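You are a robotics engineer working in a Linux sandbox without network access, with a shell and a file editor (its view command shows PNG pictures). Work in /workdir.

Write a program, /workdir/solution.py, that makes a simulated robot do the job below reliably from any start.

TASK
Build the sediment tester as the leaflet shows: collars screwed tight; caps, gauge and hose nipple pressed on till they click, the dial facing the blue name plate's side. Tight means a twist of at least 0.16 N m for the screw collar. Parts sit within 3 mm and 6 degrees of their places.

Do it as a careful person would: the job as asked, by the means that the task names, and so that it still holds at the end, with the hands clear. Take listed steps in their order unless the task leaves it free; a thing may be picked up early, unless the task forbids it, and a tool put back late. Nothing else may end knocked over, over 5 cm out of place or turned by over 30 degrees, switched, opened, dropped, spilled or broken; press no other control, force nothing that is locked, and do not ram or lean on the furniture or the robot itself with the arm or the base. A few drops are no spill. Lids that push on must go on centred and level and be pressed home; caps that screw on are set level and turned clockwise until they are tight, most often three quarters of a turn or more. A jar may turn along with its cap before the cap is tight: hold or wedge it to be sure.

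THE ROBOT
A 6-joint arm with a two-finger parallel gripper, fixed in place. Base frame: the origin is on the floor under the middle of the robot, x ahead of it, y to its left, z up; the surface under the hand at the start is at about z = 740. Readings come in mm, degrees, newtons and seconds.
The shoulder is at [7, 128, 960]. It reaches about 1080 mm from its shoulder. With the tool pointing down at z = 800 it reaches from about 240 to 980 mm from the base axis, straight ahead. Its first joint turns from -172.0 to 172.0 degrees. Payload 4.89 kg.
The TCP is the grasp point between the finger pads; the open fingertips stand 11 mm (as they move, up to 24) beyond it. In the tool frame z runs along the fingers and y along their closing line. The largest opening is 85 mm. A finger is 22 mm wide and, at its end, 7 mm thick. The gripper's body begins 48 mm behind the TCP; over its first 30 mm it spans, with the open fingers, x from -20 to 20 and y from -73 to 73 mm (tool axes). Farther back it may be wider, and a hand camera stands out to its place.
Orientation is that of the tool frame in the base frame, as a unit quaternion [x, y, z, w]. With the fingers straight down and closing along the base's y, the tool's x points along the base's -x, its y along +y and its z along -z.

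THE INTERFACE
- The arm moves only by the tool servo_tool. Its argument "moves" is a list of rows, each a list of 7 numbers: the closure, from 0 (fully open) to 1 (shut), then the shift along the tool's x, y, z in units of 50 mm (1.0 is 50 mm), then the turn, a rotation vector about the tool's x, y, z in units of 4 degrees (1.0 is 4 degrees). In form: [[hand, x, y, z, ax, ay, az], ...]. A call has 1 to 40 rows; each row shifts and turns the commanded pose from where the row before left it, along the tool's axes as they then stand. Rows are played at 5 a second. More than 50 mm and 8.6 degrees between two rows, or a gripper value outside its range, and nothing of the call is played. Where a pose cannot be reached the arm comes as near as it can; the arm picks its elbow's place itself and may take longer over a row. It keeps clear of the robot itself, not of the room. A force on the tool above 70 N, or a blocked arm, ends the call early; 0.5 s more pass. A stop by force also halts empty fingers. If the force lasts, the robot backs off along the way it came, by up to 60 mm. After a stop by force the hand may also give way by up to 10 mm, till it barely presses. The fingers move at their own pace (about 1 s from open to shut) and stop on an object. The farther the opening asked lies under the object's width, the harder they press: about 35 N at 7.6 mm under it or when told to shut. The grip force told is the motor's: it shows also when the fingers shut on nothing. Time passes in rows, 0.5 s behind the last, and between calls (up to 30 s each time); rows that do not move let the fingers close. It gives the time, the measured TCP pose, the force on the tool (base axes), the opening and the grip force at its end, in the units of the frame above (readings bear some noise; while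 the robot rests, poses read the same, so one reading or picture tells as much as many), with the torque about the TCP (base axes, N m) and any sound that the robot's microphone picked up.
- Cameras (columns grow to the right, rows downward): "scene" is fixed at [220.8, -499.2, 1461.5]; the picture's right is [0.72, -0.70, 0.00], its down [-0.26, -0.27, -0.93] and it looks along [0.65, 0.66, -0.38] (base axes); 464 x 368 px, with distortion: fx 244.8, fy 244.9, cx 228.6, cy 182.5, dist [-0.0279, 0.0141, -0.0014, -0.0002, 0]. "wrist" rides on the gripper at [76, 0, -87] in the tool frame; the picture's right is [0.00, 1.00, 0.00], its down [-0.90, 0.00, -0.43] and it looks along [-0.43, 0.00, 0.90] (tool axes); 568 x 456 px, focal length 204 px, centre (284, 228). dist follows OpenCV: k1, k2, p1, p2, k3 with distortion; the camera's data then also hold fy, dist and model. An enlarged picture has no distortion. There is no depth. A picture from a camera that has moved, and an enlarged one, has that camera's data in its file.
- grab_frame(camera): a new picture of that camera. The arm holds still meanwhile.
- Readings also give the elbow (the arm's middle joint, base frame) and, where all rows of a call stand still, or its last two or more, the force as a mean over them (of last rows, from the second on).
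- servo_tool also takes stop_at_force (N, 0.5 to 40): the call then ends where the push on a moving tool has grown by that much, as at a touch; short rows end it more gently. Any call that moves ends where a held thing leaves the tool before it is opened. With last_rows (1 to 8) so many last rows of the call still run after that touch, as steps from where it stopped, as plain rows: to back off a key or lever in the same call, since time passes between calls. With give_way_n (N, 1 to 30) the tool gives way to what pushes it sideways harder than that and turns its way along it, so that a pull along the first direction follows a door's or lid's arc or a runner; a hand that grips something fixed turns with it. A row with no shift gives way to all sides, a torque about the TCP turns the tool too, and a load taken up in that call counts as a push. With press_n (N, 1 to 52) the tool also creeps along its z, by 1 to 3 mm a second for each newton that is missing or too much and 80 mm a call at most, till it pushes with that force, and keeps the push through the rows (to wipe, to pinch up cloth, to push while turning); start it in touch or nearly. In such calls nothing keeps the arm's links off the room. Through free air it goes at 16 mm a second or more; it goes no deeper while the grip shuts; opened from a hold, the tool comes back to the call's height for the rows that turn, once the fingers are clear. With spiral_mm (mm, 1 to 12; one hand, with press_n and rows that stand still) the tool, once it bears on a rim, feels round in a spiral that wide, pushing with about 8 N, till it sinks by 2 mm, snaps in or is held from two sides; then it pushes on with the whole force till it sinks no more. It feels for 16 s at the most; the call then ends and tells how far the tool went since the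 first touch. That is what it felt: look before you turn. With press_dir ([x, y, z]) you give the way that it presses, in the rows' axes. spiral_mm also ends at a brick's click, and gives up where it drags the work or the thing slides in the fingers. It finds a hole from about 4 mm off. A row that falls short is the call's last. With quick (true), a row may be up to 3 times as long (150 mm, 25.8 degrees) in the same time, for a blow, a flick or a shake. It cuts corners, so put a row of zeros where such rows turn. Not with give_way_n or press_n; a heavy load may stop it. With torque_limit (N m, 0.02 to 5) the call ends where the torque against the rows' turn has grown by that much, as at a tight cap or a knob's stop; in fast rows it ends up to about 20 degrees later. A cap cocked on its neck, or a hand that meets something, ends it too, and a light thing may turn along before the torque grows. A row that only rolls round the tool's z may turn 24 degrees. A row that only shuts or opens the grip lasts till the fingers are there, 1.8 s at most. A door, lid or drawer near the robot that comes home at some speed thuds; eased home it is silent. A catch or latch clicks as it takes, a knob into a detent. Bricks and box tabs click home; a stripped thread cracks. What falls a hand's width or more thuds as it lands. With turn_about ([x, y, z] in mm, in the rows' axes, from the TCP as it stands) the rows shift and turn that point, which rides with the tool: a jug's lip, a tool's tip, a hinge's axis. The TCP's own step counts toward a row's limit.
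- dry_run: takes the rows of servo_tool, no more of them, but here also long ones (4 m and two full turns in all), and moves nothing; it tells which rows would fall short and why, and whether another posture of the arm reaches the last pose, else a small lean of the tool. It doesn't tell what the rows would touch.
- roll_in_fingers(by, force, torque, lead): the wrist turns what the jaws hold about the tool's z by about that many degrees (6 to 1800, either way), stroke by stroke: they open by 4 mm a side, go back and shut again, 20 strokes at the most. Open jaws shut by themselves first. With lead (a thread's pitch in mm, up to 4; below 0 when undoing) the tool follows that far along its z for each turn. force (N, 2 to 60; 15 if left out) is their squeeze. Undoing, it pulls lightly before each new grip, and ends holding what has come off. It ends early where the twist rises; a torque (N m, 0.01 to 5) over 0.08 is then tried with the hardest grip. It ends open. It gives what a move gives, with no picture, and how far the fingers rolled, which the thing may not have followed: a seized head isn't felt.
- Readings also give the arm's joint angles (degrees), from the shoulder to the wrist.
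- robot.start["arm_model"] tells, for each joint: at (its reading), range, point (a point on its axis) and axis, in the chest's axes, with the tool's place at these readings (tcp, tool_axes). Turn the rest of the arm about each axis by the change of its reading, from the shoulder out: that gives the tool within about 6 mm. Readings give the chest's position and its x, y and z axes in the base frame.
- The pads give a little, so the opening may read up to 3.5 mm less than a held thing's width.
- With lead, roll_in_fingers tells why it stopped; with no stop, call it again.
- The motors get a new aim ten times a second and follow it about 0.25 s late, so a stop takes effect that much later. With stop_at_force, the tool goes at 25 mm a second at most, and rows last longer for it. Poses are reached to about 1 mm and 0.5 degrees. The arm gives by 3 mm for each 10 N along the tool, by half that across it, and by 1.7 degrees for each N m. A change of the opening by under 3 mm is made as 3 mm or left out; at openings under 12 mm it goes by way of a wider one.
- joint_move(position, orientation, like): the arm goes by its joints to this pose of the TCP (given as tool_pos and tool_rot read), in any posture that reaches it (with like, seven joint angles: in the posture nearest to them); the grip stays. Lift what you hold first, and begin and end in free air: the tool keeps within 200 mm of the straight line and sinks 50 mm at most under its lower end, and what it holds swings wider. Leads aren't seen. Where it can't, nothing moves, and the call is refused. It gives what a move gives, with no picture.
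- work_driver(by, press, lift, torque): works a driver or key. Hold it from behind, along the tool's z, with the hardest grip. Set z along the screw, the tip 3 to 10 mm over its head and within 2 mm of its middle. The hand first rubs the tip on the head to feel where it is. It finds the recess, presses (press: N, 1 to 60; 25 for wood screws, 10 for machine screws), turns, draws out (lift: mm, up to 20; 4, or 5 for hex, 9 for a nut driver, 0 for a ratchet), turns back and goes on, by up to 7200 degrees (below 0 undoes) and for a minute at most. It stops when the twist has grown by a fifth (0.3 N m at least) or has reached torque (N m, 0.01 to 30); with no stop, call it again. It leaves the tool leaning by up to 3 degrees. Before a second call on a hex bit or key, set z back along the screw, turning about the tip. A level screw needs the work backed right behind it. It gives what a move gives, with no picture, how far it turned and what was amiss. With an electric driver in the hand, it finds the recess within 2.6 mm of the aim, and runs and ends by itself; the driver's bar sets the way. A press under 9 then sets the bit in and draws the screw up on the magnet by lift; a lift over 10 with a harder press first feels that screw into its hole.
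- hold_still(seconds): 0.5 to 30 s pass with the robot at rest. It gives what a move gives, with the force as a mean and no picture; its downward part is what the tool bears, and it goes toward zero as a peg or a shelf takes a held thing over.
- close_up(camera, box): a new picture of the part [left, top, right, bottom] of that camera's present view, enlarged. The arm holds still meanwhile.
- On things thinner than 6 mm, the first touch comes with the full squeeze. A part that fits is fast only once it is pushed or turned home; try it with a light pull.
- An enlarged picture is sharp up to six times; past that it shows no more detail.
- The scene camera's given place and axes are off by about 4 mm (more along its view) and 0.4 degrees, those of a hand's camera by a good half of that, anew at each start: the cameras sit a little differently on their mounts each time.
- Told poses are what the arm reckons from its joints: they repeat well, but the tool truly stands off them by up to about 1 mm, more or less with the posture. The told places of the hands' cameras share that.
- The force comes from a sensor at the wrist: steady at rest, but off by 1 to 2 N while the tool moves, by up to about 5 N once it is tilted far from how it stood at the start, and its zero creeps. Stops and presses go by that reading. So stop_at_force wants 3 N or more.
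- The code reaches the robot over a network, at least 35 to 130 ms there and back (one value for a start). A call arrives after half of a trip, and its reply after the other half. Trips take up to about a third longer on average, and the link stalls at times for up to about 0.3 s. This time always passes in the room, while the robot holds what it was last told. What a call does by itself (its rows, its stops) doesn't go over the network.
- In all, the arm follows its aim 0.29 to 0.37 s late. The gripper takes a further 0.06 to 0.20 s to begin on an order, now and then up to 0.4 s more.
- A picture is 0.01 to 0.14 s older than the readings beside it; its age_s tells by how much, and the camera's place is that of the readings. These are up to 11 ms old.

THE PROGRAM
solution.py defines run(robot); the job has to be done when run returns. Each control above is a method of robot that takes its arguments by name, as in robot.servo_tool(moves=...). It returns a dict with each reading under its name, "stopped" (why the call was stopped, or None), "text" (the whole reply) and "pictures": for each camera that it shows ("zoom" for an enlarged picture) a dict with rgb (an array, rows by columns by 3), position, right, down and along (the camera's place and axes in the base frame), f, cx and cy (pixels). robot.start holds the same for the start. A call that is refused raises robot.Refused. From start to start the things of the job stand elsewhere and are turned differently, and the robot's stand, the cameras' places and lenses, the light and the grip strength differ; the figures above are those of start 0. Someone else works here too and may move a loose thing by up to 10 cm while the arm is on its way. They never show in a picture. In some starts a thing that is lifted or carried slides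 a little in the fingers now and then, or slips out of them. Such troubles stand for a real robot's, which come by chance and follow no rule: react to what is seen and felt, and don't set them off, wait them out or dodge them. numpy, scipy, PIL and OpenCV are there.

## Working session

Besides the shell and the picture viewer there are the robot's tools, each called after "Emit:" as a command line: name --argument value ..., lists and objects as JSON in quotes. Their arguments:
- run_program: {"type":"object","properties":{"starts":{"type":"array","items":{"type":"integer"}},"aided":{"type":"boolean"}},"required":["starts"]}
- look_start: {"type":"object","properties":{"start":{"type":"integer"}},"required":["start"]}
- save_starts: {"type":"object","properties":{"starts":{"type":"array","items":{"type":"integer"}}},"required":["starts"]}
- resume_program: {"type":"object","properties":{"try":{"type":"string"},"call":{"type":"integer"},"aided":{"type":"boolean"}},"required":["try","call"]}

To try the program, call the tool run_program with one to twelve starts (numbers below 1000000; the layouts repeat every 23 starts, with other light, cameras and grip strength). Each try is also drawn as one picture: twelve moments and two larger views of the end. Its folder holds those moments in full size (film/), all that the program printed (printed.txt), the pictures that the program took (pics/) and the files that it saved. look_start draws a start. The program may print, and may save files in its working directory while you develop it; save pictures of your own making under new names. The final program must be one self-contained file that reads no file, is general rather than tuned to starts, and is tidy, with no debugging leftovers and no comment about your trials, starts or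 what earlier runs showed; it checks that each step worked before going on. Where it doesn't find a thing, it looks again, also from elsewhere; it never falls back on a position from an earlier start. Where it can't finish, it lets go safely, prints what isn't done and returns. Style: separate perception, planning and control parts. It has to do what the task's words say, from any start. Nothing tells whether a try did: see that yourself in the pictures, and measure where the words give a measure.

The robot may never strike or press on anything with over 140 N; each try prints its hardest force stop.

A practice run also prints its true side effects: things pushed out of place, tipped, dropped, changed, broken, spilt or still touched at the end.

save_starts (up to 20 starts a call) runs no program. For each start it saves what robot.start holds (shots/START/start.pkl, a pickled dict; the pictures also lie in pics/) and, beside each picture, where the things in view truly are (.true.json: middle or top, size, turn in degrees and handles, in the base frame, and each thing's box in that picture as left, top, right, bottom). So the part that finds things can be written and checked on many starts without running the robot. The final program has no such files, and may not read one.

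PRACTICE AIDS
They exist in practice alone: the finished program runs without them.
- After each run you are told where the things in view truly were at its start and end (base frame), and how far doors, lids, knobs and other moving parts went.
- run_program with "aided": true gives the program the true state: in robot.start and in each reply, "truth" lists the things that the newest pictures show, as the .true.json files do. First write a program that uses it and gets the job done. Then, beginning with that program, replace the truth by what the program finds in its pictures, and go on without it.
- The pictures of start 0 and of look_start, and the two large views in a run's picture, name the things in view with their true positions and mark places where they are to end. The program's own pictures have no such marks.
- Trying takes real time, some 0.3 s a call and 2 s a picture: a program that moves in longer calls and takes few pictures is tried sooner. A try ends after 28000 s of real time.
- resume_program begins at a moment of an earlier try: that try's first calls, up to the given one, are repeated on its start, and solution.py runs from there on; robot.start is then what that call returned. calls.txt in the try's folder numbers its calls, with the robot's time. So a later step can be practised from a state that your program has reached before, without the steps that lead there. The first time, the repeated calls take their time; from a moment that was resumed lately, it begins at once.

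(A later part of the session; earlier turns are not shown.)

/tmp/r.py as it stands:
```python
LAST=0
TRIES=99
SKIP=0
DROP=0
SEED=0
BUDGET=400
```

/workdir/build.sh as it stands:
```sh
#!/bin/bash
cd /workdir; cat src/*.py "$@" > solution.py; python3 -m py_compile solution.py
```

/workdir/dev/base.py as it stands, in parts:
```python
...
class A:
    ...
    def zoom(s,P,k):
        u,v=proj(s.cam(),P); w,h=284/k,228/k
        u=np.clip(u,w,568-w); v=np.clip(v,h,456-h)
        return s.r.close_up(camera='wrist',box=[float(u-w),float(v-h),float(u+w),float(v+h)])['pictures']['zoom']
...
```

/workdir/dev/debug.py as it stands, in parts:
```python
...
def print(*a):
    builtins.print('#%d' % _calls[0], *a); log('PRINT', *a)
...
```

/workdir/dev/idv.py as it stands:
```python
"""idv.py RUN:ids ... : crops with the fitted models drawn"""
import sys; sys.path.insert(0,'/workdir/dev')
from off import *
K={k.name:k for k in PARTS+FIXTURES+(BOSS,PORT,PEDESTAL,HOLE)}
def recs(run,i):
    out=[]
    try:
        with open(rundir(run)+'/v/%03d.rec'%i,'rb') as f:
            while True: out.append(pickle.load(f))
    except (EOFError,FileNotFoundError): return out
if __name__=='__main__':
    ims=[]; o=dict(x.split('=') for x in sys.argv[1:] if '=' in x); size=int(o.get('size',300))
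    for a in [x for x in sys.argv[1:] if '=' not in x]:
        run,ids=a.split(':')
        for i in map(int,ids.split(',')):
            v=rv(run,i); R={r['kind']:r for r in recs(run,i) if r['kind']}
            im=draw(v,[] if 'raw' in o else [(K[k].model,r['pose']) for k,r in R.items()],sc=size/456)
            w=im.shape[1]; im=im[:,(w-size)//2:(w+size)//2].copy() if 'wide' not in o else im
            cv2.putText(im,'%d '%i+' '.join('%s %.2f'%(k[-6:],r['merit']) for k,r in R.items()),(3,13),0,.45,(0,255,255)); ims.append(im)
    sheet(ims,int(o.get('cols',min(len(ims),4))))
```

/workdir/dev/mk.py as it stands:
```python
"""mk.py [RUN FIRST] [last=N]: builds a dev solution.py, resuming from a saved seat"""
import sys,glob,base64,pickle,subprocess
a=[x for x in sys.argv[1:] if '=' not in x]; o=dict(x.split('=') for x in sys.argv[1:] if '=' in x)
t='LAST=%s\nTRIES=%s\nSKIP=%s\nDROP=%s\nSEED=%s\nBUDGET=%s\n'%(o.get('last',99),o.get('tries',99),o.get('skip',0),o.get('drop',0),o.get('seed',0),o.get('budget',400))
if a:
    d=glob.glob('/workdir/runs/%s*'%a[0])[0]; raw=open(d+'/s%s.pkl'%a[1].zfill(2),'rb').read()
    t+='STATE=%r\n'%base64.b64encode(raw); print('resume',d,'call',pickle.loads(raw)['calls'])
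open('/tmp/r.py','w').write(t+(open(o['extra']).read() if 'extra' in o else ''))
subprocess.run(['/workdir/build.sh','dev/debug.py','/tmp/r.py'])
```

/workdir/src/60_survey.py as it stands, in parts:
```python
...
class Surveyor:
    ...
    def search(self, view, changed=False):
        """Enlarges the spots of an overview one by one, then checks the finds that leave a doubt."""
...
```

View /workdir/runs/051_start151/film.png

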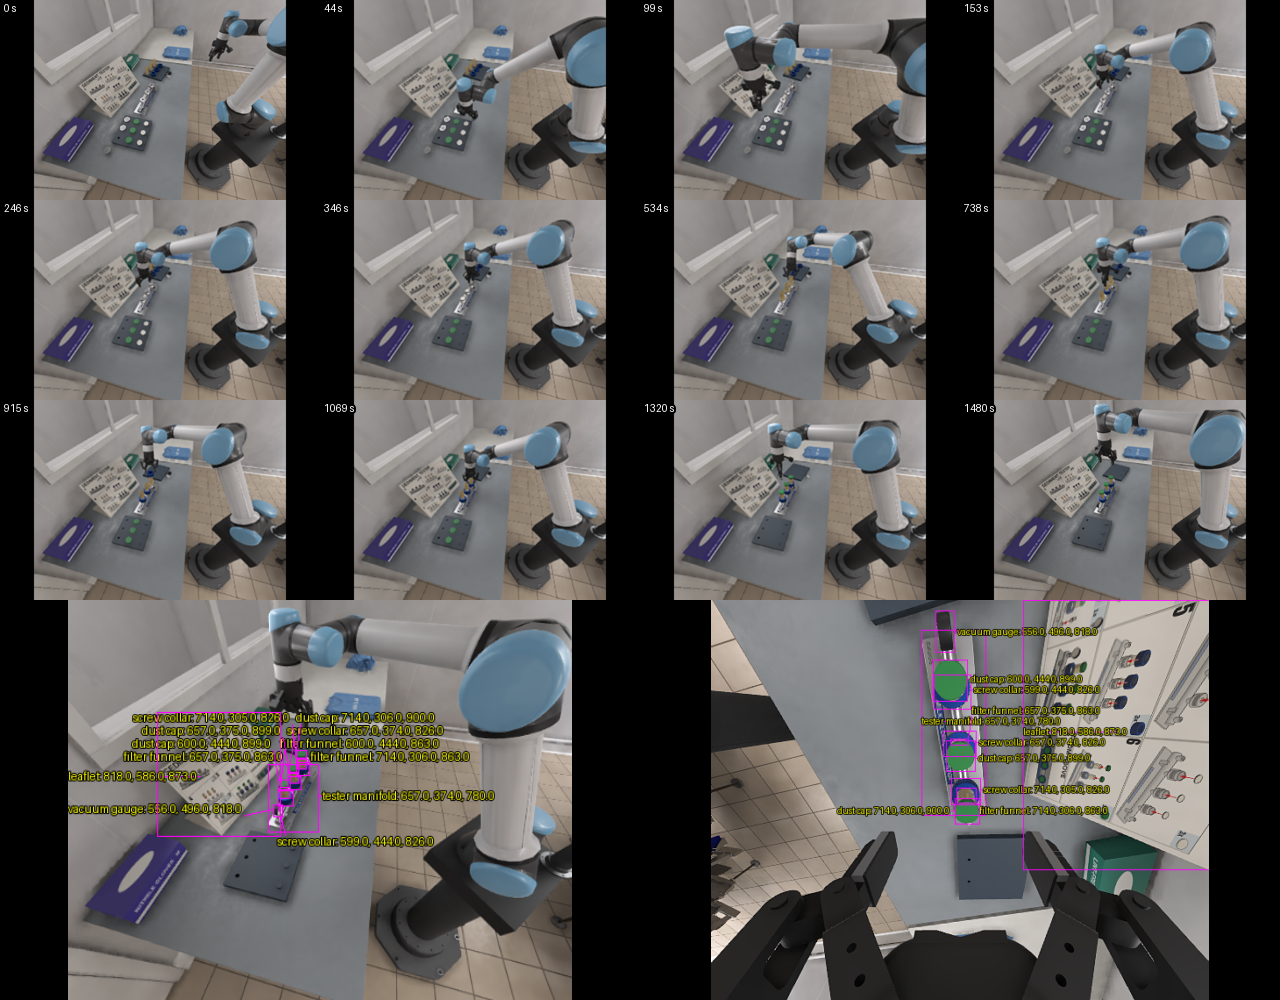

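```bash
cd /workdir && python3 - <<'E'
import glob,cv2,numpy as np,re
rows=[]
for r in sorted(glob.glob('runs/051_start*')):
    fs=sorted(glob.glob(r+'/pics/*zoom.png'),key=lambda f:int(re.search(r'(\d+)_zoom',f)[1]))
    ims=[cv2.resize(cv2.imread(f),(200,160),interpolation=cv2.INTER_AREA) for f in (fs[-5],fs[-4])]
    im=np.hstack(ims); cv2.putText(im,r[-3:],(3,14),0,.5,(0,255,255)); rows.append(im)
M=np.vstack([np.hstack(rows[i:i+3]) for i in range(0,12,3)])
cv2.imwrite('/tmp/m.png',M)
E
```

```text
(no output)
```

View /tmp/m.png

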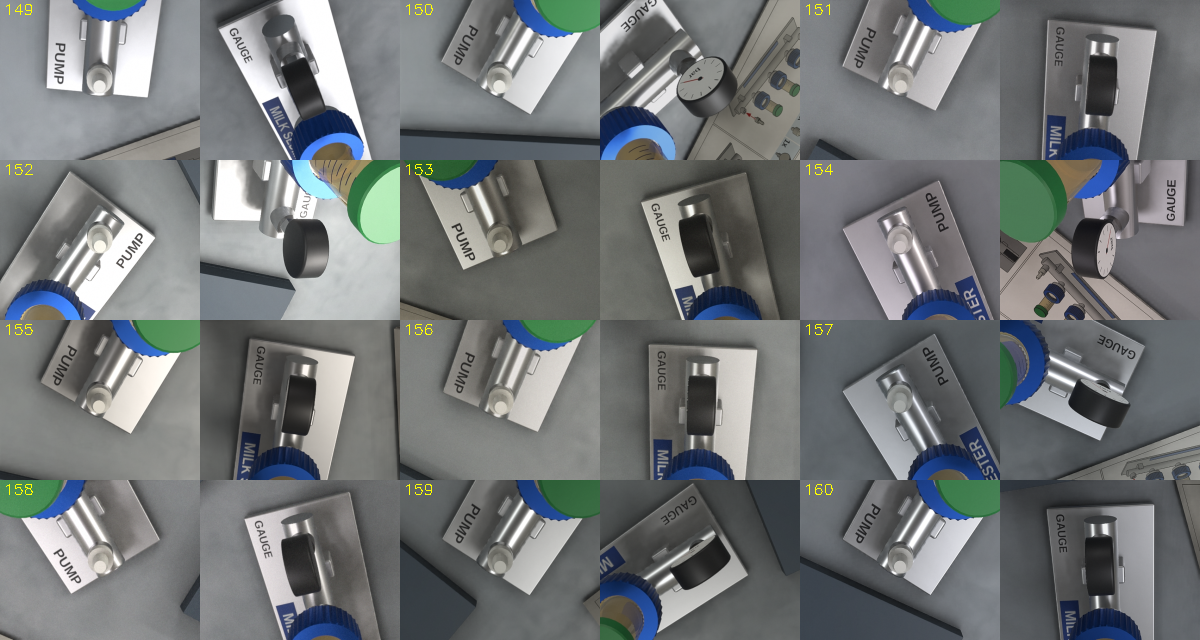

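```bash
cd /workdir && head -c 900 runs/051_start151/calls.txt; echo; echo ...; grep -c . runs/051_start151/calls.txt; grep -n -i "snap\|click\|heard" runs/051_start151/calls.txt | head; cat runs/051_start151/printed.txt | head; sed -n 1,110p src/50_arm.py
```

```text
1 1.3 s servo_tool
2 4.3 s servo_tool
3 4.3 s close_up
4 8.4 s servo_tool
5 8.5 s close_up
6 13.1 s servo_tool
7 13.2 s close_up
8 16.4 s servo_tool
9 16.4 s close_up
10 19.6 s servo_tool
11 19.7 s close_up
12 22.5 s servo_tool
13 22.5 s close_up
14 24.5 s servo_tool
15 24.6 s close_up
16 24.8 s close_up
17 28.8 s servo_tool
18 28.9 s close_up
19 32.1 s servo_tool
20 32.2 s close_up
21 36.0 s servo_tool
22 36.0 s close_up
23 37.8 s servo_tool
24 37.9 s close_up
25 40.9 s servo_tool
26 41.0 s close_up
27 44.3 s servo_tool
28 44.4 s close_up
29 46.1 s servo_tool
30 46.2 s close_up
31 50.9 s servo_tool
32 51.2 s close_up
33 52.2 s close_up
34 53.1 s close_up
35 56.4 s close_up
36 58.8 s close_up
37 64.1 s close_up
38 69.2 s close_up
39 80.7 s servo_tool
40 80.8 s close_up
41 86.2 s servo_tool
42 86.2 s close_up
43 89.8 s servo_tool
44 89.9 s close_up
45 90.8 s close_up
46 91.6 s close_up
47
...
735
filter funnel: it does not go down into its place
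screw collar: it does not sit in its place
vacuum gauge: it is no longer where it was
The tester is built.


# =============================================================================
# Control
# =============================================================================

class Trouble(Exception):
    """A step did not work out."""


class OutOfReach(Trouble):
    """The arm cannot take a pose."""


class Arm:
    """Moves the tool along paths given in the base frame and keeps the latest readings."""

    def __init__(self, robot):
        self.robot = robot
        self.closure, self.clicked = 0.0, False
        self.note(robot.start)
        self.aim = self.pose.copy()

    def note(self, reply):
        self.reply = reply
        self.pose = frame(reply["tool_pos"], Rotation.from_quat(reply["tool_rot"]).as_matrix())
        self.opening, self.squeeze = float(reply["grip_width"]), float(reply["finger_force"])
        self.force = np.array(reply.get("mean force", reply["wrist_force"]), float)
        self.twist = -float(np.dot(reply["wrist_torque"], self.pose[:3, 2]))
        self.clicked |= any(sound in reply["text"].lower() for sound in ("heard: snap", "heard: click"))
        return reply

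    @property
    def position(self):
        return self.pose[:3, 3]

    @property
    def holds(self):
        """Whether the fingers have met something on their way to the opening asked."""
        return self.squeeze > 0.8 and self.opening > 3

    def rows_along(self, path, step, swing):
        """Rows that lead through the path's poses, each with the aim that it leaves."""
        rows, aim = [], self.aim
        for goal in path:
            start, spin = aim, rotation_between(aim, goal)
            count = max(1, int(np.ceil(max(norm(goal[:3, 3] - start[:3, 3]) / step, norm(spin) / swing) - 1e-6)))
            for i in range(1, count + 1):
                next_pose = blend(start, goal, i / count)
                shift = np.round(carry(inverse(aim), next_pose[:3, 3]), 1)
                spin = np.round(rotation_between(aim, next_pose), 1)
                aim = aim @ frame(shift, Rotation.from_rotvec(spin, degrees=True).as_matrix())
                rows.append(([self.closure, *map(float, shift / 50), *map(float, spin / 4)], aim))
        return rows

    def follow(self, path, step=40.0, swing=7.5, rest=1, **options):
        """Goes through the poses, step mm and swing degrees a row at most. Returns whether it got to the end."""
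        rows = self.rows_along(path, step, swing)
        rows += [([self.closure] + [0.0] * 6, rows[-1][1])] * rest
        for first in range(0, len(rows), 40):
            batch = rows[first:first + 40]
            reply = self.note(self.robot.servo_tool(moves=[row for row, _ in batch], **options))
            self.aim = batch[-1][1]
            short = bool(reply["stopped"]) or "out of reach" in reply["text"]
            if short or "press_n" in options:
                self.aim = self.pose.copy()
                return not short
        return True

    def ask_opening(self, opening):
        """Sets the opening that the fingers go to during the next move."""
        self.closure = float(np.clip(1 - opening / 85.0, 0, 1))

    def grip(self, opening):
        self.ask_opening(opening)
        self.note(self.robot.servo_tool(moves=[[self.closure] + [0.0] * 6] * 2))

    def rest(self, seconds=0.5):
        self.note(self.robot.hold_still(seconds=seconds))

    def settle(self, goal, point, tolerance=0.2):
        """Sets the tool down on its goal again and again till the tool-frame point lies right sideways."""
        misses = []
        for attempt in range(14):
            miss = carry(self.pose, point) - carry(goal, point)
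            if norm(miss[:2]) < tolerance * (1 + 0.08 * attempt) and abs(miss[2]) < 0.8:
                return
            misses.append(carry(self.pose, point) - carry(self.aim, point))
            aim = shifted(goal, -np.sum(misses, 0) / (len(misses) + 0.5))
            if not self.follow([shifted(aim, 2 * heading(137 * attempt) + 2 * Z), aim], rest=0):
                return

    def touch(self, shift, force=4.0, step=1.2):
        """Moves slowly by the shift. Returns whether something stopped the tool on the way."""
        return not self.follow([shifted(self.aim, shift)], step=step, stop_at_force=force)

    def feel_down(self):
        """Presses lightly downward and feels round in a spiral till the held thing sinks into a hole."""
        self.follow([self.aim], rest=2, press_n=10, spiral_mm=4, press_dir=[float(-c) for c in self.pose[2, :3]])


class Camera:
    """The wrist camera, with the error of its told pose taken out."""

    def __init__(self, robot, arm):
        self.robot, self.arm = robot, arm
        picture = robot.start["pictures"]["wrist"]
        self.f, self.centre = picture["f"], np.array([picture["cx"], picture["cy"]])
        self.size = np.array(picture["rgb"].shape[1::-1], float)
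        self.mount = inverse(arm.pose) @ self.told_pose(picture)
```

```bash
cd /workdir && cat > dev/pv.py <<'E'
"""pv.py RUN t0 t1 [cols] [size]: montage of a clean run's pictures between two robot times (or list with 'l')"""
import sys,glob,re,json,cv2,numpy as np
r=sorted(glob.glob('/workdir/runs/'+sys.argv[1]+'*'))[0]
calls=[l.split() for l in open(r+'/calls.txt')]
cu=[(int(c[0]),float(c[1])) for c in calls if c[3]=='close_up']
fs=sorted(glob.glob(r+'/pics/*zoom.png'),key=lambda f:int(re.search(r'(\d+)_zoom',f)[1]))
assert len(fs)==len(cu),(len(fs),len(cu))
t0,t1=float(sys.argv[2]),float(sys.argv[3]); cols=int(sys.argv[4]) if len(sys.argv)>4 else 6; w=int(sys.argv[5]) if len(sys.argv)>5 else 210
ims=[]
for f,(n,t) in zip(fs,cu):
    if t0<=t<=t1:
        im=cv2.resize(cv2.imread(f),(w,w*4//5),interpolation=cv2.INTER_AREA); cv2.putText(im,'%d %.0fs'%(n,t),(3,13),0,.45,(0,255,255)); ims.append(im)
while len(ims)%cols: ims.append(ims[0]*0)
cv2.imwrite('/tmp/m.png',np.vstack([np.hstack(ims[i:i+cols]) for i in range(0,len(ims),cols)])); print(len(ims))
E
python3 dev/pv.py 051_start151 380 760 8 160
```

```text
32
```

View /tmp/m.png

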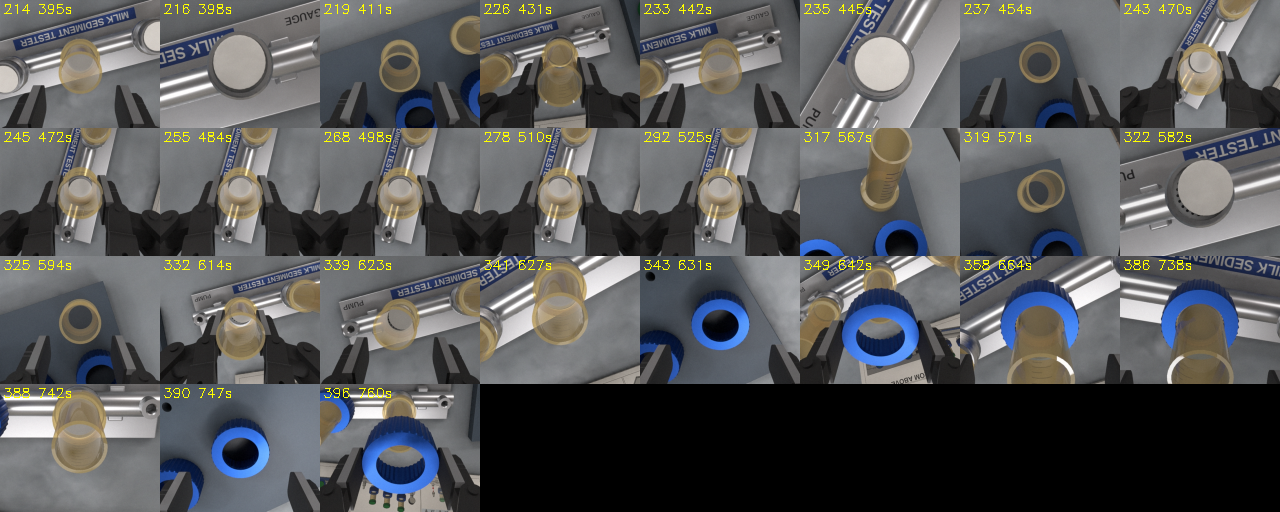

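```bash
cd /workdir && cat > dev/pn.py <<'E'
"""pn.py RUN cols width calls...: montage of a clean run's pictures by call number"""
import sys,glob,re,json,cv2,numpy as np
def pics(run):
    r=sorted(glob.glob('/workdir/runs/'+run+'*'))[0]
    cu=[int(l.split()[0]) for l in open(r+'/calls.txt') if l.split()[3]=='close_up']
    return dict(zip(cu,sorted(glob.glob(r+'/pics/*zoom.png'),key=lambda f:int(re.search(r'(\d+)_zoom',f)[1]))))
if __name__=='__main__':
    P=pics(sys.argv[1]); cols,w=int(sys.argv[2]),int(sys.argv[3]); ims=[]
    for n in map(int,sys.argv[4:]):
        im=cv2.resize(cv2.imread(P[n]),(w,w*4//5),interpolation=cv2.INTER_AREA); cv2.putText(im,str(n),(3,13),0,.45,(0,255,255)); ims.append(im)
    while len(ims)%cols: ims.append(ims[0]*0)
    cv2.imwrite('/tmp/m.png',np.vstack([np.hstack(ims[i:i+cols]) for i in range(0,len(ims),cols)]))
E
python3 dev/pn.py 051_start151 3 430 235 237 243 245 322 339; sed -n '236,316p' runs/051_start151/calls.txt | awk '{printf "%s:%s:%s ", $1,$2,substr($4,1,2)}'
```

```text
236:453.5:se 237:453.6:cl 238:456.5:se 239:458.2:se 240:459.7:se 241:461.3:se 242:469.7:se 243:469.8:cl 244:472.2:se 245:472.3:cl 246:474.2:se 247:475.3:se 248:476.4:se 249:477.5:se 250:478.7:se 251:479.8:se 252:481.1:se 253:482.2:se 254:483.5:se 255:483.6:cl 256:485.4:se 257:486.6:se 258:487.7:se 259:488.8:se 260:489.9:se 261:491.1:se 262:492.2:se 263:493.3:se 264:494.5:se 265:495.7:se 266:496.9:se 267:498.2:se 268:498.2:cl 269:500.1:se 270:501.2:se 271:502.4:se 272:503.5:se 273:504.6:se 274:505.7:se 275:506.9:se 276:508.1:se 277:509.4:se 278:509.5:cl 279:511.2:se 280:512.3:se 281:513.5:se 282:514.6:se 283:515.8:se 284:516.9:se 285:518.0:se 286:519.2:se 287:520.3:se 288:521.4:se 289:522.6:se 290:523.8:se 291:525.1:se 292:525.1:cl 293:526.9:se 294:528.0:se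 295:529.2:se 296:530.3:se 297:531.5:se 298:532.6:se 299:533.7:se 300:534.8:se 301:536.0:se 302:537.1:se 303:538.2:se 304:539.4:se 305:540.5:se 306:541.6:se 307:542.7:se 308:544.0:se 309:545.2:se 310:546.7:ho 311:548.4:se 312:555.9:se 313:561.4:se 314:562.9:se 315:564.9:se 316:566.6:se 
```

View /tmp/m.png

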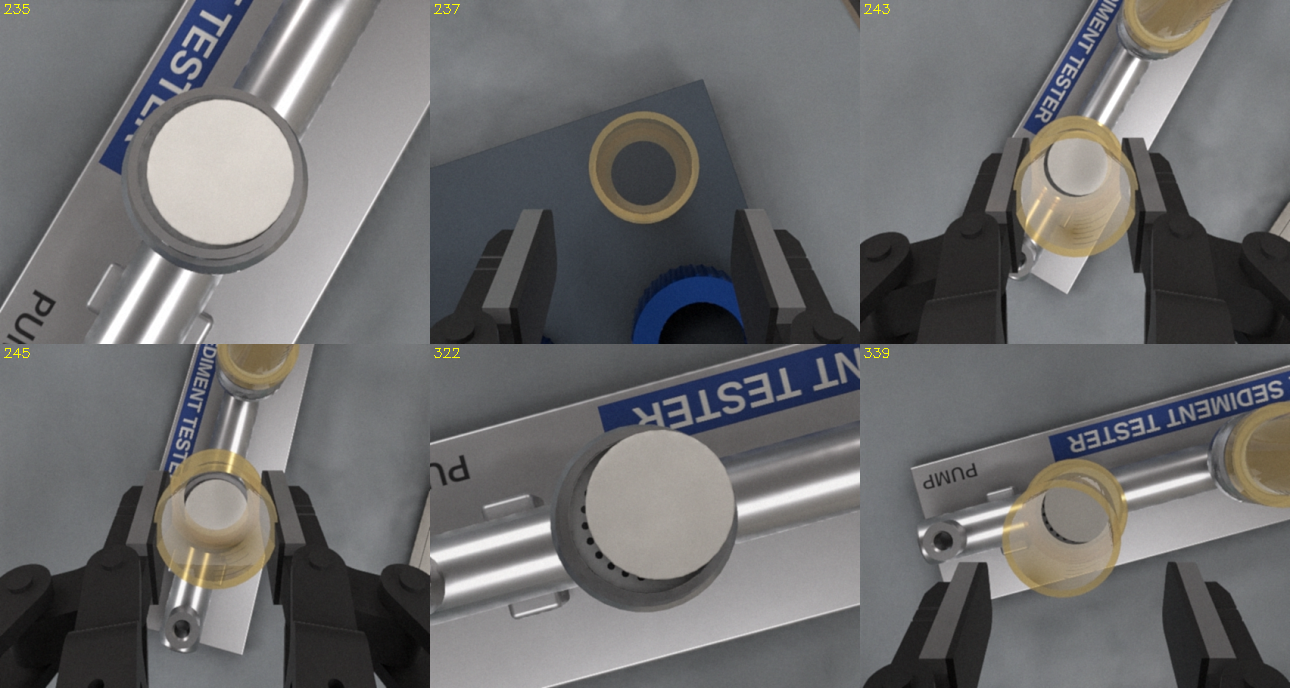

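```bash
cd /workdir; sed -n '/^def find_in_hand/,/^def find_spots/p' src/30*.py; python3 dev/mk.py last=12 budget=900
```

```text
def find_in_hand(view, kind, held):
    """A held part's pose in the tool frame, about where it was or slid and swung between the pads; with its merit.

    One picture hardly tells a slide along the line of sight, so such a slide has to show the more clearly.
    """
    tool, model = view.tool, kind.model
    best = fit_part([view], kind, tool @ held, FAINT_FIT if kind is PAD else HELD_FIT, axes=tool)
    best_merit = edge_merit(view, model, best) + (0.14 if kind is PAD else 0.06)
    pads = frame(15 * Z)
    swung = [tool @ pads @ turn(Y, pitch) @ inverse(pads) @ held for pitch in ([0] if kind is GAUGE else range(-24, 25, 8))]
    guesses = [slide_to_edges(view, model, pose, 10, normal=tool[:3, 1]) for pose in swung]
    for pose, _ in sorted(guesses, key=lambda guess: -guess[1])[:3]:
        pose = fit_part([view], kind, pose, SLID_FIT, axes=tool)
        nearer = norm(carry(tool @ held, model.middle) - view.eye) - norm(carry(pose, model.middle) - view.eye)
        merit = edge_merit(view, model, pose) - 0.012 * max(abs(nearer) - 1, 0)
        if merit > best_merit:
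            best, best_merit = pose, merit
    return inverse(tool) @ best, best_merit


def shows_wrong_face(view, thing, blockers=()):
    """Whether a picture has marks where a part should be plain, or none where it should have some."""
    model, eye = thing.kind.model, carry(inverse(thing.pose), view.eye)
    for face in thing.kind.faces:
        if unit(eye - face.points[0]) @ face.normal > 0.35:
            points = face.points[in_sight(view, model, thing.pose, face.points, blockers)]
            if len(points) > 120:
                marks = view.sample(view.project(carry(thing.pose, points)), dark_marks(view, view.scale(thing.middle), 100))
                return ((marks > 0.06).mean() > face.limit) != face.marked
    return False


def has_room(thing, neighbours, bench):
    """Whether a part can lie there among its neighbours: not in one of them, nor in mid-air if it is propped.

    A stem that points down may be in a fixture's hole.
    """
    skin, stem = carry(thing.pose, thing.kind.model.skin), (thing.kind.model.skin[:, 2] < -0.1) & (thing.tilt < 25)
    gaps = [skin[:, 2] - bench] + [np.maximum(block.distance(skin), np.where(stem & (other.kind in FIXTURES), 0, -np.inf))
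                                   for other in neighbours for block in other.blocks]
    rivals = [other for other in neighbours if other.kind is thing.kind or (other.kind in PARTS and not other.seat)]
    apart = [min(norm(other.middle - thing.middle), norm(other.heart - thing.heart)) for other in rivals]
    return (-4 < np.min(gaps) < (3.5 if thing.propped else np.inf)
            and min(apart, default=np.inf) > (10 if thing.kind is CAP else 13))


def closedness(view, thing, blockers):
    """How clearly a part's edges show in the directions, and on the sides, where they show least."""
    pixels, normals, support = edge_support(view, thing.kind.model, thing.pose, blockers)
    directions, sides = (np.array([heading(a)[:2] for a in angles]).T for angles in (range(0, 180, 30), range(0, 360, 45)))
    facing, lying = (normals @ directions) ** 8, np.maximum(unit(pixels - view.project(thing.middle)) @ sides, 0) ** 6
    by_direction = support @ facing / (facing.sum(0) + 0.5)
    by_side = (support @ lying + 0.15) / (lying.sum(0) + 0.5)
    return float(np.sqrt(by_direction.min() * np.sort(by_side)[:3].mean()))


def likeness(view, thing, neighbours, grey):
    """How well a picture bears out a part: by its colour, its faces, its edges, its dots and the lack of edges round it."""
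    model, blockers, scale = thing.kind.model, blockers_of(neighbours), view.scale(thing.middle)
    skin = model.skin[::1 + len(model.skin) // 400]
    skin = carry(thing.pose, skin[in_sight(view, model, thing.pose, skin, blockers)])
    if len(skin) < 25 or shows_wrong_face(view, thing, blockers):
        return 0.0
    if colour_masks(view.sample(view.project(skin)), grey, 3 if thing.kind.hue else 1)[thing.kind.colour].mean() < 0.4:
        return 0.0
    around = silhouette(view, [thing], 10) & ~silhouette(view, [thing], 3) & ~explained(view, neighbours)
    merit = closedness(view, thing, blockers) - 0.5 * (view.crisp[0][around] > 3).sum() / max(around.sum(), 100)
    if len(model.dots):
        merit += 0.004 * (np.abs(match_dots(view, model, thing.pose, find_dots(view, scale))[2]) < 0.4 * scale).sum()
    return max(merit, 0.0)


def identify(view, ray, kinds, scene, propped=False):
    """The few parts, at rest or else propped, that best explain a picture near a ray; as (merit, thing), best first."""
    finds = []
    for kind in kinds:
        guesses = []
        for poses in (propped_poses if propped else resting_poses)(kind, scene, ray):
            slid = [slide_to_edges(view, kind.model, pose, 20 if kind.hue else 27, normal=Z) for pose in poses]
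            guesses += sorted(slid, key=lambda guess: -guess[1])[:(6 if propped else 1 if kind is GAUGE else 3)]
        for pose, merit in guesses:
            if merit > max(0.75 * max(guess[1] for guess in guesses), 0.2):
                thing = Thing(kind, pose, propped)
                neighbours = scene.near(thing.middle)
                thing.pose = refit(view, thing, neighbours, 3.5, freedom(thing), swing=180)
                if propped or has_room(thing, neighbours, scene.bench):
                    finds.append((likeness(view, thing, neighbours, scene.grey) * (1.15 if scene.is_perched(thing) else 1), thing))
    best = []
    for merit, thing in sorted(finds, key=lambda find: -find[0]):
        if merit > 0.1 and not any(thing.kind is other.kind and norm(thing.middle - other.middle) < 3
                                   and angle_between(thing.pose[:3, 2], other.pose[:3, 2]) < 8 for _, other in best):
            best.append((merit, thing))
    return best[:4]


ARM_PLAY = np.array([0.3, 0.3, 0.3, 0.01, 0.01, 0.01])


def cross_check(things, first, second, scene):
    """Fits guesses from a first picture to a second one too. Returns those that can be, as (merit, thing)."""
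    finds = []
    for guess in things:
        kind, thing = guess.kind, Thing(guess.kind, guess.pose, guess.propped)
        if thing.propped:
            depths = np.arange(-36.0, 37.0)[:, None] * unit(thing.middle - first.eye)
            thing.pose = best_shift(second, kind.model, thing.pose, depths, 2.0)[0]
        neighbours = scene.near(thing.middle)
        blockers = blockers_of(neighbours)
        thing.pose = fit_part([first, second], kind, thing.pose, freedom(thing), blockers, swing=180)
        if kind is PAD and thing.tilt > 90:
            thing.pose = thing.pose @ frame(kind.top * Z) @ turn(X, 180)
        if has_room(thing, neighbours, scene.bench):
            merits = [likeness(view, Thing(kind, fit_model([view], kind.model, thing.pose, ARM_PLAY, blockers=blockers).pose),
                               neighbours, scene.grey) for view in (first, second)]
            finds.append((np.sqrt(np.prod(merits)) * (0.88 if thing.propped else 1), thing))
    return finds


class Scene:
    """What is known of the bench: its height and colour, points where it is bare, the things on it and the seats."""

    def __init__(self):
        self.bench, self.grey, self.bare = BENCH_HEIGHT, None, np.zeros((0, 3))
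        self.things, self.seats = [], []

    def add(self, thing):
        """Notes a part, with the pedestal under it if it is a pad in its place on the board."""
        self.things.append(thing)
        if thing.kind is PAD and self.is_perched(thing) and all(norm(p.top - thing.middle) > 25 for p in self.of(PEDESTAL)):
            self.things.append(Thing(PEDESTAL, thing.pose))

    def is_perched(self, thing):
        perch = thing.kind.perch
        return perch is not None and thing.tilt < 3 and abs(thing.pose[2, 3] - self.bench - BOARD_TOP - perch) < 2.5

    def move_fixture(self, fixture, pose):
        """Notes that a board or the manifold has been moved, with all that is on it."""
        change, plate = pose @ inverse(fixture.pose), fixture.blocks[0]
        riders = {thing for thing in self.things + [seat.site for seat in self.seats]
                  if plate.distance(np.array([*thing.middle[:2], plate.pose[2, 3]])) < 0}
        for thing in riders:
            thing.pose = change @ thing.pose

    def note_seated(self):
        """Gives each seat that is ready the loose part that sits in it."""
        for thing in self.loose(*PARTS):
            for seat in self.ready_seats(thing.kind):
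                if seat.holds(thing):
                    seat.fill(thing)

    @property
    def open_seats(self):
        return [seat for seat in self.seats if not seat.done]

    def ready_seats(self, *kinds):
        return [seat for seat in self.seats if seat.kind in kinds and seat.is_ready]

    def holders(self, kind):
        """The funnel board's holes, as seats in which a part of this kind can be stood up on its way."""
        pose = self.of(FUNNEL_BOARD)[0].pose
        pose = pose @ turn(Z, 180 * (pose[:2, 1] @ pose[:2, 3] < 0))
        return [Seat(kind, {HOLE: Thing(HOLE, pose @ hole)}) for hole in HOLES if kind in PORTS]

    def catches(self, kind):
        """Poses in which a loose part may have stayed in a seat or a holder, or on top of a fitted one of its kind."""
        seats = [seat for seat in self.ready_seats(kind) if seat.tries or kind.hue] + self.holders(kind)
        fitted = [thing for thing in self.of(kind) if thing.seat and kind in (COLLAR, CAP)]
        return [seat.pose for seat in seats] + [placed(thing.pose, thing.top) for thing in fitted]

    def fixture_at(self, point):
        return min(self.of(*FIXTURES), key=lambda fixture: fixture.blocks[0].distance(point))

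    def of(self, *kinds):
        return [thing for thing in self.things if thing.kind in kinds]

    def loose(self, *kinds):
        return [thing for thing in self.of(*kinds) if thing.seat is None]

    def missing(self, kinds=PARTS):
        return [kind for kind in kinds if len(self.of(kind)) < kind.count]

    def near(self, point, without=()):
        """The things that may hide, or show beside, something at a point."""
        return [thing for thing in self.things
                if thing not in without and min(block.distance(point) for block in thing.blocks) < 70]

    def tops(self, ray, things, plates_only=False):
        """The bench and the level tops of things that a part on a ray may lie on, as (height, kind)."""
        tops, covered = [], False
        for thing in things:
            for block in thing.blocks[:1 if plates_only else None]:
                if abs(block.pose[2, 2]) > 0.99:
                    middle, height = block.pose[2, 3], block.pose[2, 3] + block.half[-1]
                    tall = Block(block.pose, [*block.half[:-1], 1000], block.is_round)
                    tops += [(height, thing.kind)] * bool(tall.distance(ray_at(ray, height + 10)) < 12)
                    covered |= thing.kind in FIXTURES and middle < self.bench + 12 and tall.distance(ray_at(ray, middle)) < -20
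        return tops + [(self.bench, None)] * (not covered or not tops)
```

Emit:
run_program --starts '[151,153]'

```text
start 151: the program ran to its end; ended at 918 s after 449 calls; force stops 0; side effects: none; picture: runs/052_start151/film.png
truly, at the start (base frame, mm): tester manifold middle [657.0, 374.0, 780.0], turned -50.0 degrees; pad support middle [391.0, 790.0, 752.0], turned -66.0 degrees; cotton pad middle [330.0, 605.0, 771.0], turned -45.0 degrees; filter funnel middle [956.0, 220.0, 797.0], turned -57.0 degrees; pad support middle [480.0, 659.0, 758.0], turned -45.0 degrees; cotton pad middle [378.0, 557.0, 771.0], turned -45.0 degrees; filter funnel middle [1003.0, 149.0, 797.0], turned -57.0 degrees; pad support middle [528.0, 610.0, 758.0], turned -45.0 degrees; cotton pad middle [426.0, 509.0, 771.0], turned -45.0 degrees; filter funnel middle [1049.0, 78.0, 797.0], turned -57.0 degrees; screw collar middle [896.0, 181.0, 774.0], turned -57.0 degrees; dust cap middle [381.0, 656.0, 766.0], turned -45.0 degrees; screw collar middle [942.0, 110.0, 774.0], turned -57.0 degrees; dust cap middle [429.0, 608.0, 766.0], turned -45.0 degrees; screw collar middle [989.0, 39.0, 774.0], turned -57.0 degrees; dust cap middle [477.0, 560.0, 766.0], turned -45.0 degrees
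truly, at the end (base frame, mm): tester manifold middle [657.0, 374.0, 780.0], turned -50.0 degrees; filter funnel middle [657.0, 374.0, 863.0], turned 103.0 degrees; filter funnel middle [598.0, 443.0, 863.0], turned -13.0 degrees; filter funnel middle [713.0, 305.0, 863.0], turned 117.0 degrees; screw collar middle [657.0, 374.0, 826.0], turned -44.0 degrees; dust cap middle [381.0, 656.0, 766.0], turned -45.0 degrees; screw collar middle [599.0, 444.0, 825.0], turned -88.0 degrees; dust cap middle [429.0, 608.0, 766.0], turned -45.0 degrees; screw collar middle [714.0, 305.0, 826.0], turned 105.0 degrees; dust cap middle [477.0, 560.0, 766.0], turned -45.0 degrees; vacuum gauge middle [850.0, 17.0, 749.0], turned -4.0 degrees; hose nipple middle [807.0, 52.0, 749.0], turned -170.0 degrees; leaflet middle [818.0, 586.0, 873.0], turned -57.0 degrees; funnel board middle [942.0, 110.0, 750.0], turned -57.0 degrees
#273 filter funnel: it does not go down into its place
#449 'stop for development'
#449 views 110 real 1639 cpu 102

start 153: the program ran to its end; ended at 875 s after 441 calls; force stops 0; side effects: none; picture: runs/052_start153/film.png
truly, at the start (base frame, mm): tester manifold middle [734.0, 234.0, 780.0], turned 82.0 degrees; pad support middle [442.0, 610.0, 752.0], turned 131.0 degrees; cotton pad middle [410.0, 446.0, 771.0], turned -59.0 degrees; filter funnel middle [947.0, 56.0, 797.0], turned -43.0 degrees; pad support middle [569.0, 462.0, 758.0], turned -59.0 degrees; cotton pad middle [445.0, 387.0, 771.0], turned -59.0 degrees; filter funnel middle [1010.0, -2.0, 797.0], turned -43.0 degrees; pad support middle [604.0, 403.0, 758.0], turned -59.0 degrees; cotton pad middle [480.0, 329.0, 771.0], turned -59.0 degrees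; filter funnel middle [1072.0, -60.0, 797.0], turned -43.0 degrees; screw collar middle [899.0, 3.0, 774.0], turned -43.0 degrees; dust cap middle [472.0, 483.0, 766.0], turned -59.0 degrees; screw collar middle [961.0, -55.0, 774.0], turned -43.0 degrees; dust cap middle [507.0, 425.0, 766.0], turned -59.0 degrees; screw collar middle [1023.0, -112.0, 774.0], turned -43.0 degrees; dust cap middle [542.0, 366.0, 766.0], turned -59.0 degrees
truly, at the end (base frame, mm): tester manifold middle [734.0, 234.0, 780.0], turned 82.0 degrees; filter funnel middle [734.0, 234.0, 863.0], turned -93.0 degrees; filter funnel middle [721.0, 145.0, 863.0], turned 59.0 degrees; filter funnel middle [747.0, 324.0, 863.0], turned 37.0 degrees; screw collar middle [734.0, 234.0, 825.0], turned -77.0 degrees; dust cap middle [472.0, 483.0, 766.0], turned -59.0 degrees; screw collar middle [721.0, 145.0, 826.0], turned 97.0 degrees; dust cap middle [507.0, 425.0, 766.0], turned -59.0 degrees; screw collar middle [747.0, 323.0, 826.0], turned 173.0 degrees; dust cap middle [542.0, 366.0, 766.0], turned -59.0 degrees; vacuum gauge middle [864.0, -142.0, 749.0], turned 12.0 degrees; hose nipple middle [822.0, -115.0, 749.0], turned -57.0 degrees; leaflet middle [959.0, 444.0, 873.0], turned -51.0 degrees; pad board middle [507.0, 425.0, 755.0], turned -59.0 degrees
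#389 screw collar: it does not sit in its place
#441 'stop for development'
#441 views 101 real 1737 cpu 100
```

```bash
cd /workdir && grep -n "SEAT\|PRINT" runs/052_start151/log.txt | sed -n 6,14p; awk '/^SEAT 8 .* try 1/{p=1} /^SEAT 8 .* try 2/{p=0} p' runs/052_start151/log.txt | cut -c1-210 | head -48
```

```text
271:SEAT 5 cotton pad try 1 call 173 19:40:10 cpu 74
296:SEAT 6 filter funnel try 1 call 189 19:40:47 cpu 76
323:SEAT 7 filter funnel try 1 call 207 19:41:36 cpu 78
350:SEAT 8 filter funnel try 1 call 225 19:42:38 cpu 80
418:PRINT filter funnel: it does not go down into its place
426:SEAT 8 filter funnel try 2 call 279 19:45:19 cpu 84
462:SEAT 9 screw collar try 1 call 303 19:46:37 cpu 90
522:SEAT 10 screw collar try 1 call 352 19:50:15 cpu 94
580:SEAT 11 screw collar try 1 call 399 19:55:51 cpu 98
SEAT 8 filter funnel try 1 call 225 19:42:38 cpu 80
PLAN 0.1s filter funnel [1048.8   78.   796.3] tilt 0 dir 0 seat [-27.  -0.  58.] [ 0.5  0.  -0.9] | lean 30 roll 162 open 47 c 2.3 | lean 30 roll 26 open 47 c 1.8
   #226 t411 [759.8 287.6 873.6] F [-0.6  0.3  0.5] Tw -0.01 w 85.1 0.0
   view 82
STAND v82 pad support [713.26 304.94 819.  ] d [-0.08  0.13  0.08] axis [-0.2 -0.1] yaw 9.5 m 0.64
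   #228 t419 [1018.8   70.2  865.5] F [-2.1 -1.1 -0.3] Tw -0.02 w 47.1 0.1
   view 83
SIGHT v83 filter funnel [1048.5   78.4  796.4] tilt 0 dir 15 d [-0.44  0.48  0.11] rot 0.2 m 0.73
   #230 t422 [1039.6   75.9  827.9] F [-1.6 -0.9 -0.7] Tw -0.02 w 47.1 0.1
   #231 t424 [1042.9   76.5  823.1] F [-1.6 -1.7 -0.1] Tw -0.01 w 47.1 0.0
   #232 t425 [1042.7   76.3  821.9] F [-1.4 -1.7 -0.2] Tw -0.03 w 32.3 27.8
   #233 t427 [1043.1   76.3  847.4] F [-1.4 -1.5 -0.3] Tw -0.03 w 32.3 27.4
   #234 t435 [719.6 303.9 906.9] F [-0.9  0.3  0.7] Tw -0.01 w 32.3 27.7
   view 84
HAND v84 filter funnel [-32.74  -0.4   53.79] d [-6.72 -0.04 -3.91] rot [ 0.3 -6.6  0.4] m 0.56
   #236 t438 [717.8 301.8 906.2] F [-1.5  0.1  0.7] Tw 0.00 w 32.3 27.7
   view 85
HAND v85 filter funnel [-32.44  -0.4   54.03] d [0.3  0.   0.25] rot [-0.   0.3 -0. ] m 0.61
STAND v85 pad support [713.24 304.97 818.97] d [-0.02  0.03 -0.02] axis [-0.1 -0.3] yaw 9.5 m 0.64
   #238 t440 [718.1 302.  894.2] F [-1.3 -0.3  1.5] Tw 0.00 w 32.3 28.1
   #239 t441 [718.1 301.5 894.9] F [-0.9 -0.1  1.5] Tw -0.01 w 32.3 27.7
   #240 t442 [718.1 301.5 894.7] F [-0.9 -0.4  0.7] Tw -0.02 w 32.3 28.2
   #241 t443 [718.2 301.6 894.5] F [-1.6 -0.2  0.9] Tw -0.01 w 32.3 28.3
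   #242 t445 [718.1 301.8 894.1] F [-1.5 -0.1  1.4] Tw -0.00 w 32.3 27.7 stopped in row 4: the force on the tool changed by as much as was asked; the commanded pose now lies on the ro
LOWER False [-0.13  0.01  7.08] F [-1.5 -0.1  1.4]
   #243 t446 [718.1 301.6 906.3] F [-1.5 -0.1  0.9] Tw -0.01 w 32.3 27.9
   #244 t447 [718.  301.6 906.2] F [-1.3 -0.1  0.2] Tw -0.02 w 32.3 28.0
   view 86
HAND v86 filter funnel [-32.12  -0.41  54.25] d [ 0.32 -0.01  0.21] rot [0.  0.3 0. ] m 0.61
STAND v86 pad support [713.05 305.08 818.71] d [-0.19  0.1  -0.27] axis [ 0.6 -0.7] yaw 9.5 m 0.65
   #246 t449 [718.  301.8 894.2] F [-1.8  0.   0.9] Tw -0.01 w 32.3 28.2
   #247 t450 [717.7 301.7 894.3] F [-1.4  0.3  1.7] Tw -0.01 w 32.3 27.4
   #248 t451 [717.7 301.7 894.2] F [-1.6 -0.2  0.5] Tw -0.01 w 32.3 27.7
   #249 t453 [717.8 301.4 894.1] F [-1.4  0.3  0.9] Tw -0.01 w 32.3 28.2 stopped in row 3: the force on the tool changed by as much as was asked; the commanded pose now lies on the ro
LOWER False [ 0.04 -0.14  7.31] F [-1.4  0.3  0.9]
   #250 t454 [717.8 301.4 906.1] F [-1.6 -0.1  0.9] Tw -0.01 w 32.3 27.8
   #251 t455 [717.8 301.4 906.2] F [-1.5 -0.   0.7] Tw -0.01 w 32.3 28.4
   view 87
HAND v87 filter funnel [-31.74  -0.4   54.41] d [0.39 0.   0.16] rot [0.  0.2 0. ] m 0.60
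STAND v87 pad support [712.94 305.12 818.57] d [-0.1   0.05 -0.14] axis [ 1.1 -1.1] yaw 9.6 m 0.65
   #253 t457 [717.4 301.  894.3] F [-1.2 -0.1  1.4] Tw -0.02 w 32.3 27.7
   #254 t458 [719.1 301.5 894.3] F [-0.9  0.2  1. ] Tw -0.01 w 32.3 27.5
   #255 t459 [717.9 300.9 893.9] F [-1.5  0.3  0.9] Tw -0.02 w 32.3 27.6
   #256 t460 [718.4 301.3 893.9] F [-1.6  0.4  0.7] Tw -0.00 w 32.3 27.3
   #257 t462 [718.4 301.3 893.9] F [-1.5  0.   1.1] Tw -0.01 w 32.3 27.7
   #258 t463 [718.2 301.5 893.9] F [-1.4  0.1  0.8] Tw -0.03 w 32.3 27.7
   #259 t464 [718.2 301.5 893.8] F [-1.9  0.1  0.9] Tw 0.01 w 32.3 28.1
   #260 t465 [718.2 301.3 893.8] F [-1.3  0.2  0.6] Tw -0.01 w 32.3 28.1
```

```bash
cd /workdir && grep -n "HELD_FIT\|SLID_FIT\|FAINT_FIT" src/*.py | head -5; sed -n '/^def fit_part/,/^def refit/p' src/30*.py; cat dev/hands.py | head -40; sed -n '/^FUNNEL = /,/^COLLAR/p' src/10*.py; sed -n '/^def find_standing/,/^def /p' src/30*.py
```

```text
src/30_search.py:313:HELD_FIT, FAINT_FIT = np.array([1.5, 1, 0.8, 1, 3, 1.5]), np.array([1.5, 1, 0.08, 1, 3, 1.5])
src/30_search.py:314:SLID_FIT = np.array([3, 1, 3, 1.5, 6, 2])
src/30_search.py:323:    best = fit_part([view], kind, tool @ held, FAINT_FIT if kind is PAD else HELD_FIT, axes=tool)
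src/30_search.py:329:        pose = fit_part([view], kind, pose, SLID_FIT, axes=tool)
def fit_part(views, kind, pose, spread, blockers=(), axes=None, swing=10):
    """A part's pose from a good guess. A gauge's round body leaves open where its stem points, so that is tried out."""
    if kind is not GAUGE:
        return fit_model(views, kind.model, pose, spread, axes, blockers, reach=3, pivot=kind.model.middle).pose
    pose = fit_model(views, GAUGE_BODY, pose, spread, axes, blockers, reach=3, pivot=DIAL[:3, 3]).pose
    if swing < 180 and not any(stem_shows(view, pose, blockers) for view in views):
        return pose
    swung = {angle: pose @ DIAL @ turn(Z, angle) @ inverse(DIAL) for angle in range(-swing, swing + 1, 2)}
    merits = {angle: sum((edge_support(view, STEM, guess)[2] - 0.2).sum() for view in views) - np.sqrt(abs(angle)) / 10
              for angle, guess in swung.items()}
    pose = swung[max(merits, key=merits.get)]
    return fit_model(views, kind.model, pose, spread, axes, blockers, pivot=DIAL[:3, 3]).pose


def refit(view, thing, neighbours, reach, spread, swing=10):
import sys,os; sys.path.insert(0,'/workdir/dev')
from idv import *
import collections
out=collections.defaultdict(list)
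for d in sorted(glob.glob('/workdir/runs/04[4568]_*')):
    run=os.path.basename(d); last=-9
    for f in sorted(glob.glob(d+'/v/*.rec')):
        i=int(f[-7:-4])
        for r in recs(run,i):
            if r['f']=='hand':
                if i>last+1: out[r['kind']].append((run,i,r['held'],r['pose'],r['merit']))
                last=i
pickle.dump(dict(out),open('/tmp/hands.pkl','wb'))
for k,L in out.items():
    rows=[]
    for run,i,held,pose,m in L:
        v=rv(run,i); a=carry(v.tool@held,K[k].model.middle); b=carry(pose,K[k].model.middle); ray=unit(a-v.eye)
        rows.append(((b-a)@ray,norm(np.cross(b-a,ray)),m))
    R=np.array(rows); print(k,len(R),'along pct',np.percentile(R[:,0],[0,5,25,50,75,95,100]).round(1),'across',np.percentile(R[:,1],[50,75,95,100]).round(1),'m',np.percentile(R[:,2],[0,5,50]).round(2))
FUNNEL = Kind(
    "filter funnel",
    Model([Solid([(19.6, 0), (22, 0), (22, 9), (16.5, 9), (16.5, 75), (14.4, 75), (14.4, 5), (19.6, 5)],
                 rings=(1, 2, 4, 5), walls=(1, 3))]),
    [cylinder(22, 0, 9), cylinder(16.5, 9, 75)], "amber", 3, tilts=(0, 94.8, 180),
    grips=[Grip((0, 0, 54), Y, 33, Z, 20, (12, 7)), Grip((0, 0, 38), Y, 33, Z, 20, (9, 4), 0.5)])
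COLLAR = Kind(
def find_standing(views, thing, blockers, reach, sway=0.5, company=()):
    """The pose of a thing that stands in the tester, and how well the first view bears it out.

    company are the things that it stands on or that lie on it; they help to find it.
    """
    model, to_thing = thing.kind.model, inverse(thing.pose)
    whole = model if not company else Model(
        model.solids + [solid.moved(to_thing @ other.pose) for other in company for solid in other.kind.model.solids],
        dots=model.dots)
    spread, pivot = np.array([3, 3, max(0.5, sway / 3), sway, sway, 0.01 if thing.kind.is_round else 10]), thing.kind.top * Z
    fits = [fit_model(views, whole, pose, spread, blockers=blockers, reach=1 + sway, pivot=pivot)
            for pose in (thing.pose, slide_to_edges(views[0], whole, thing.pose, reach, blockers, Z)[0])]
    merits = [edge_merit(views[0], whole, fit.pose, blockers) + 0.005 * fit.dots / len(views) for fit in fits]
    pose = fits[int(merits[1] > merits[0] + 0.02)].pose
    if company:
        blockers = list(blockers) + blockers_of(company)
        pose = fit_model(views, model, pose, spread * (0.1, 0.1, 1, 1, 1, 1), blockers=blockers, reach=0.5, pivot=pivot).pose
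    return pose, max(merits)


# A pad's faint edges say little about how far off it is.
HELD_FIT, FAINT_FIT = np.array([1.5, 1, 0.8, 1, 3, 1.5]), np.array([1.5, 1, 0.08, 1, 3, 1.5])
SLID_FIT = np.array([3, 1, 3, 1.5, 6, 2])


def find_in_hand(view, kind, held):
```

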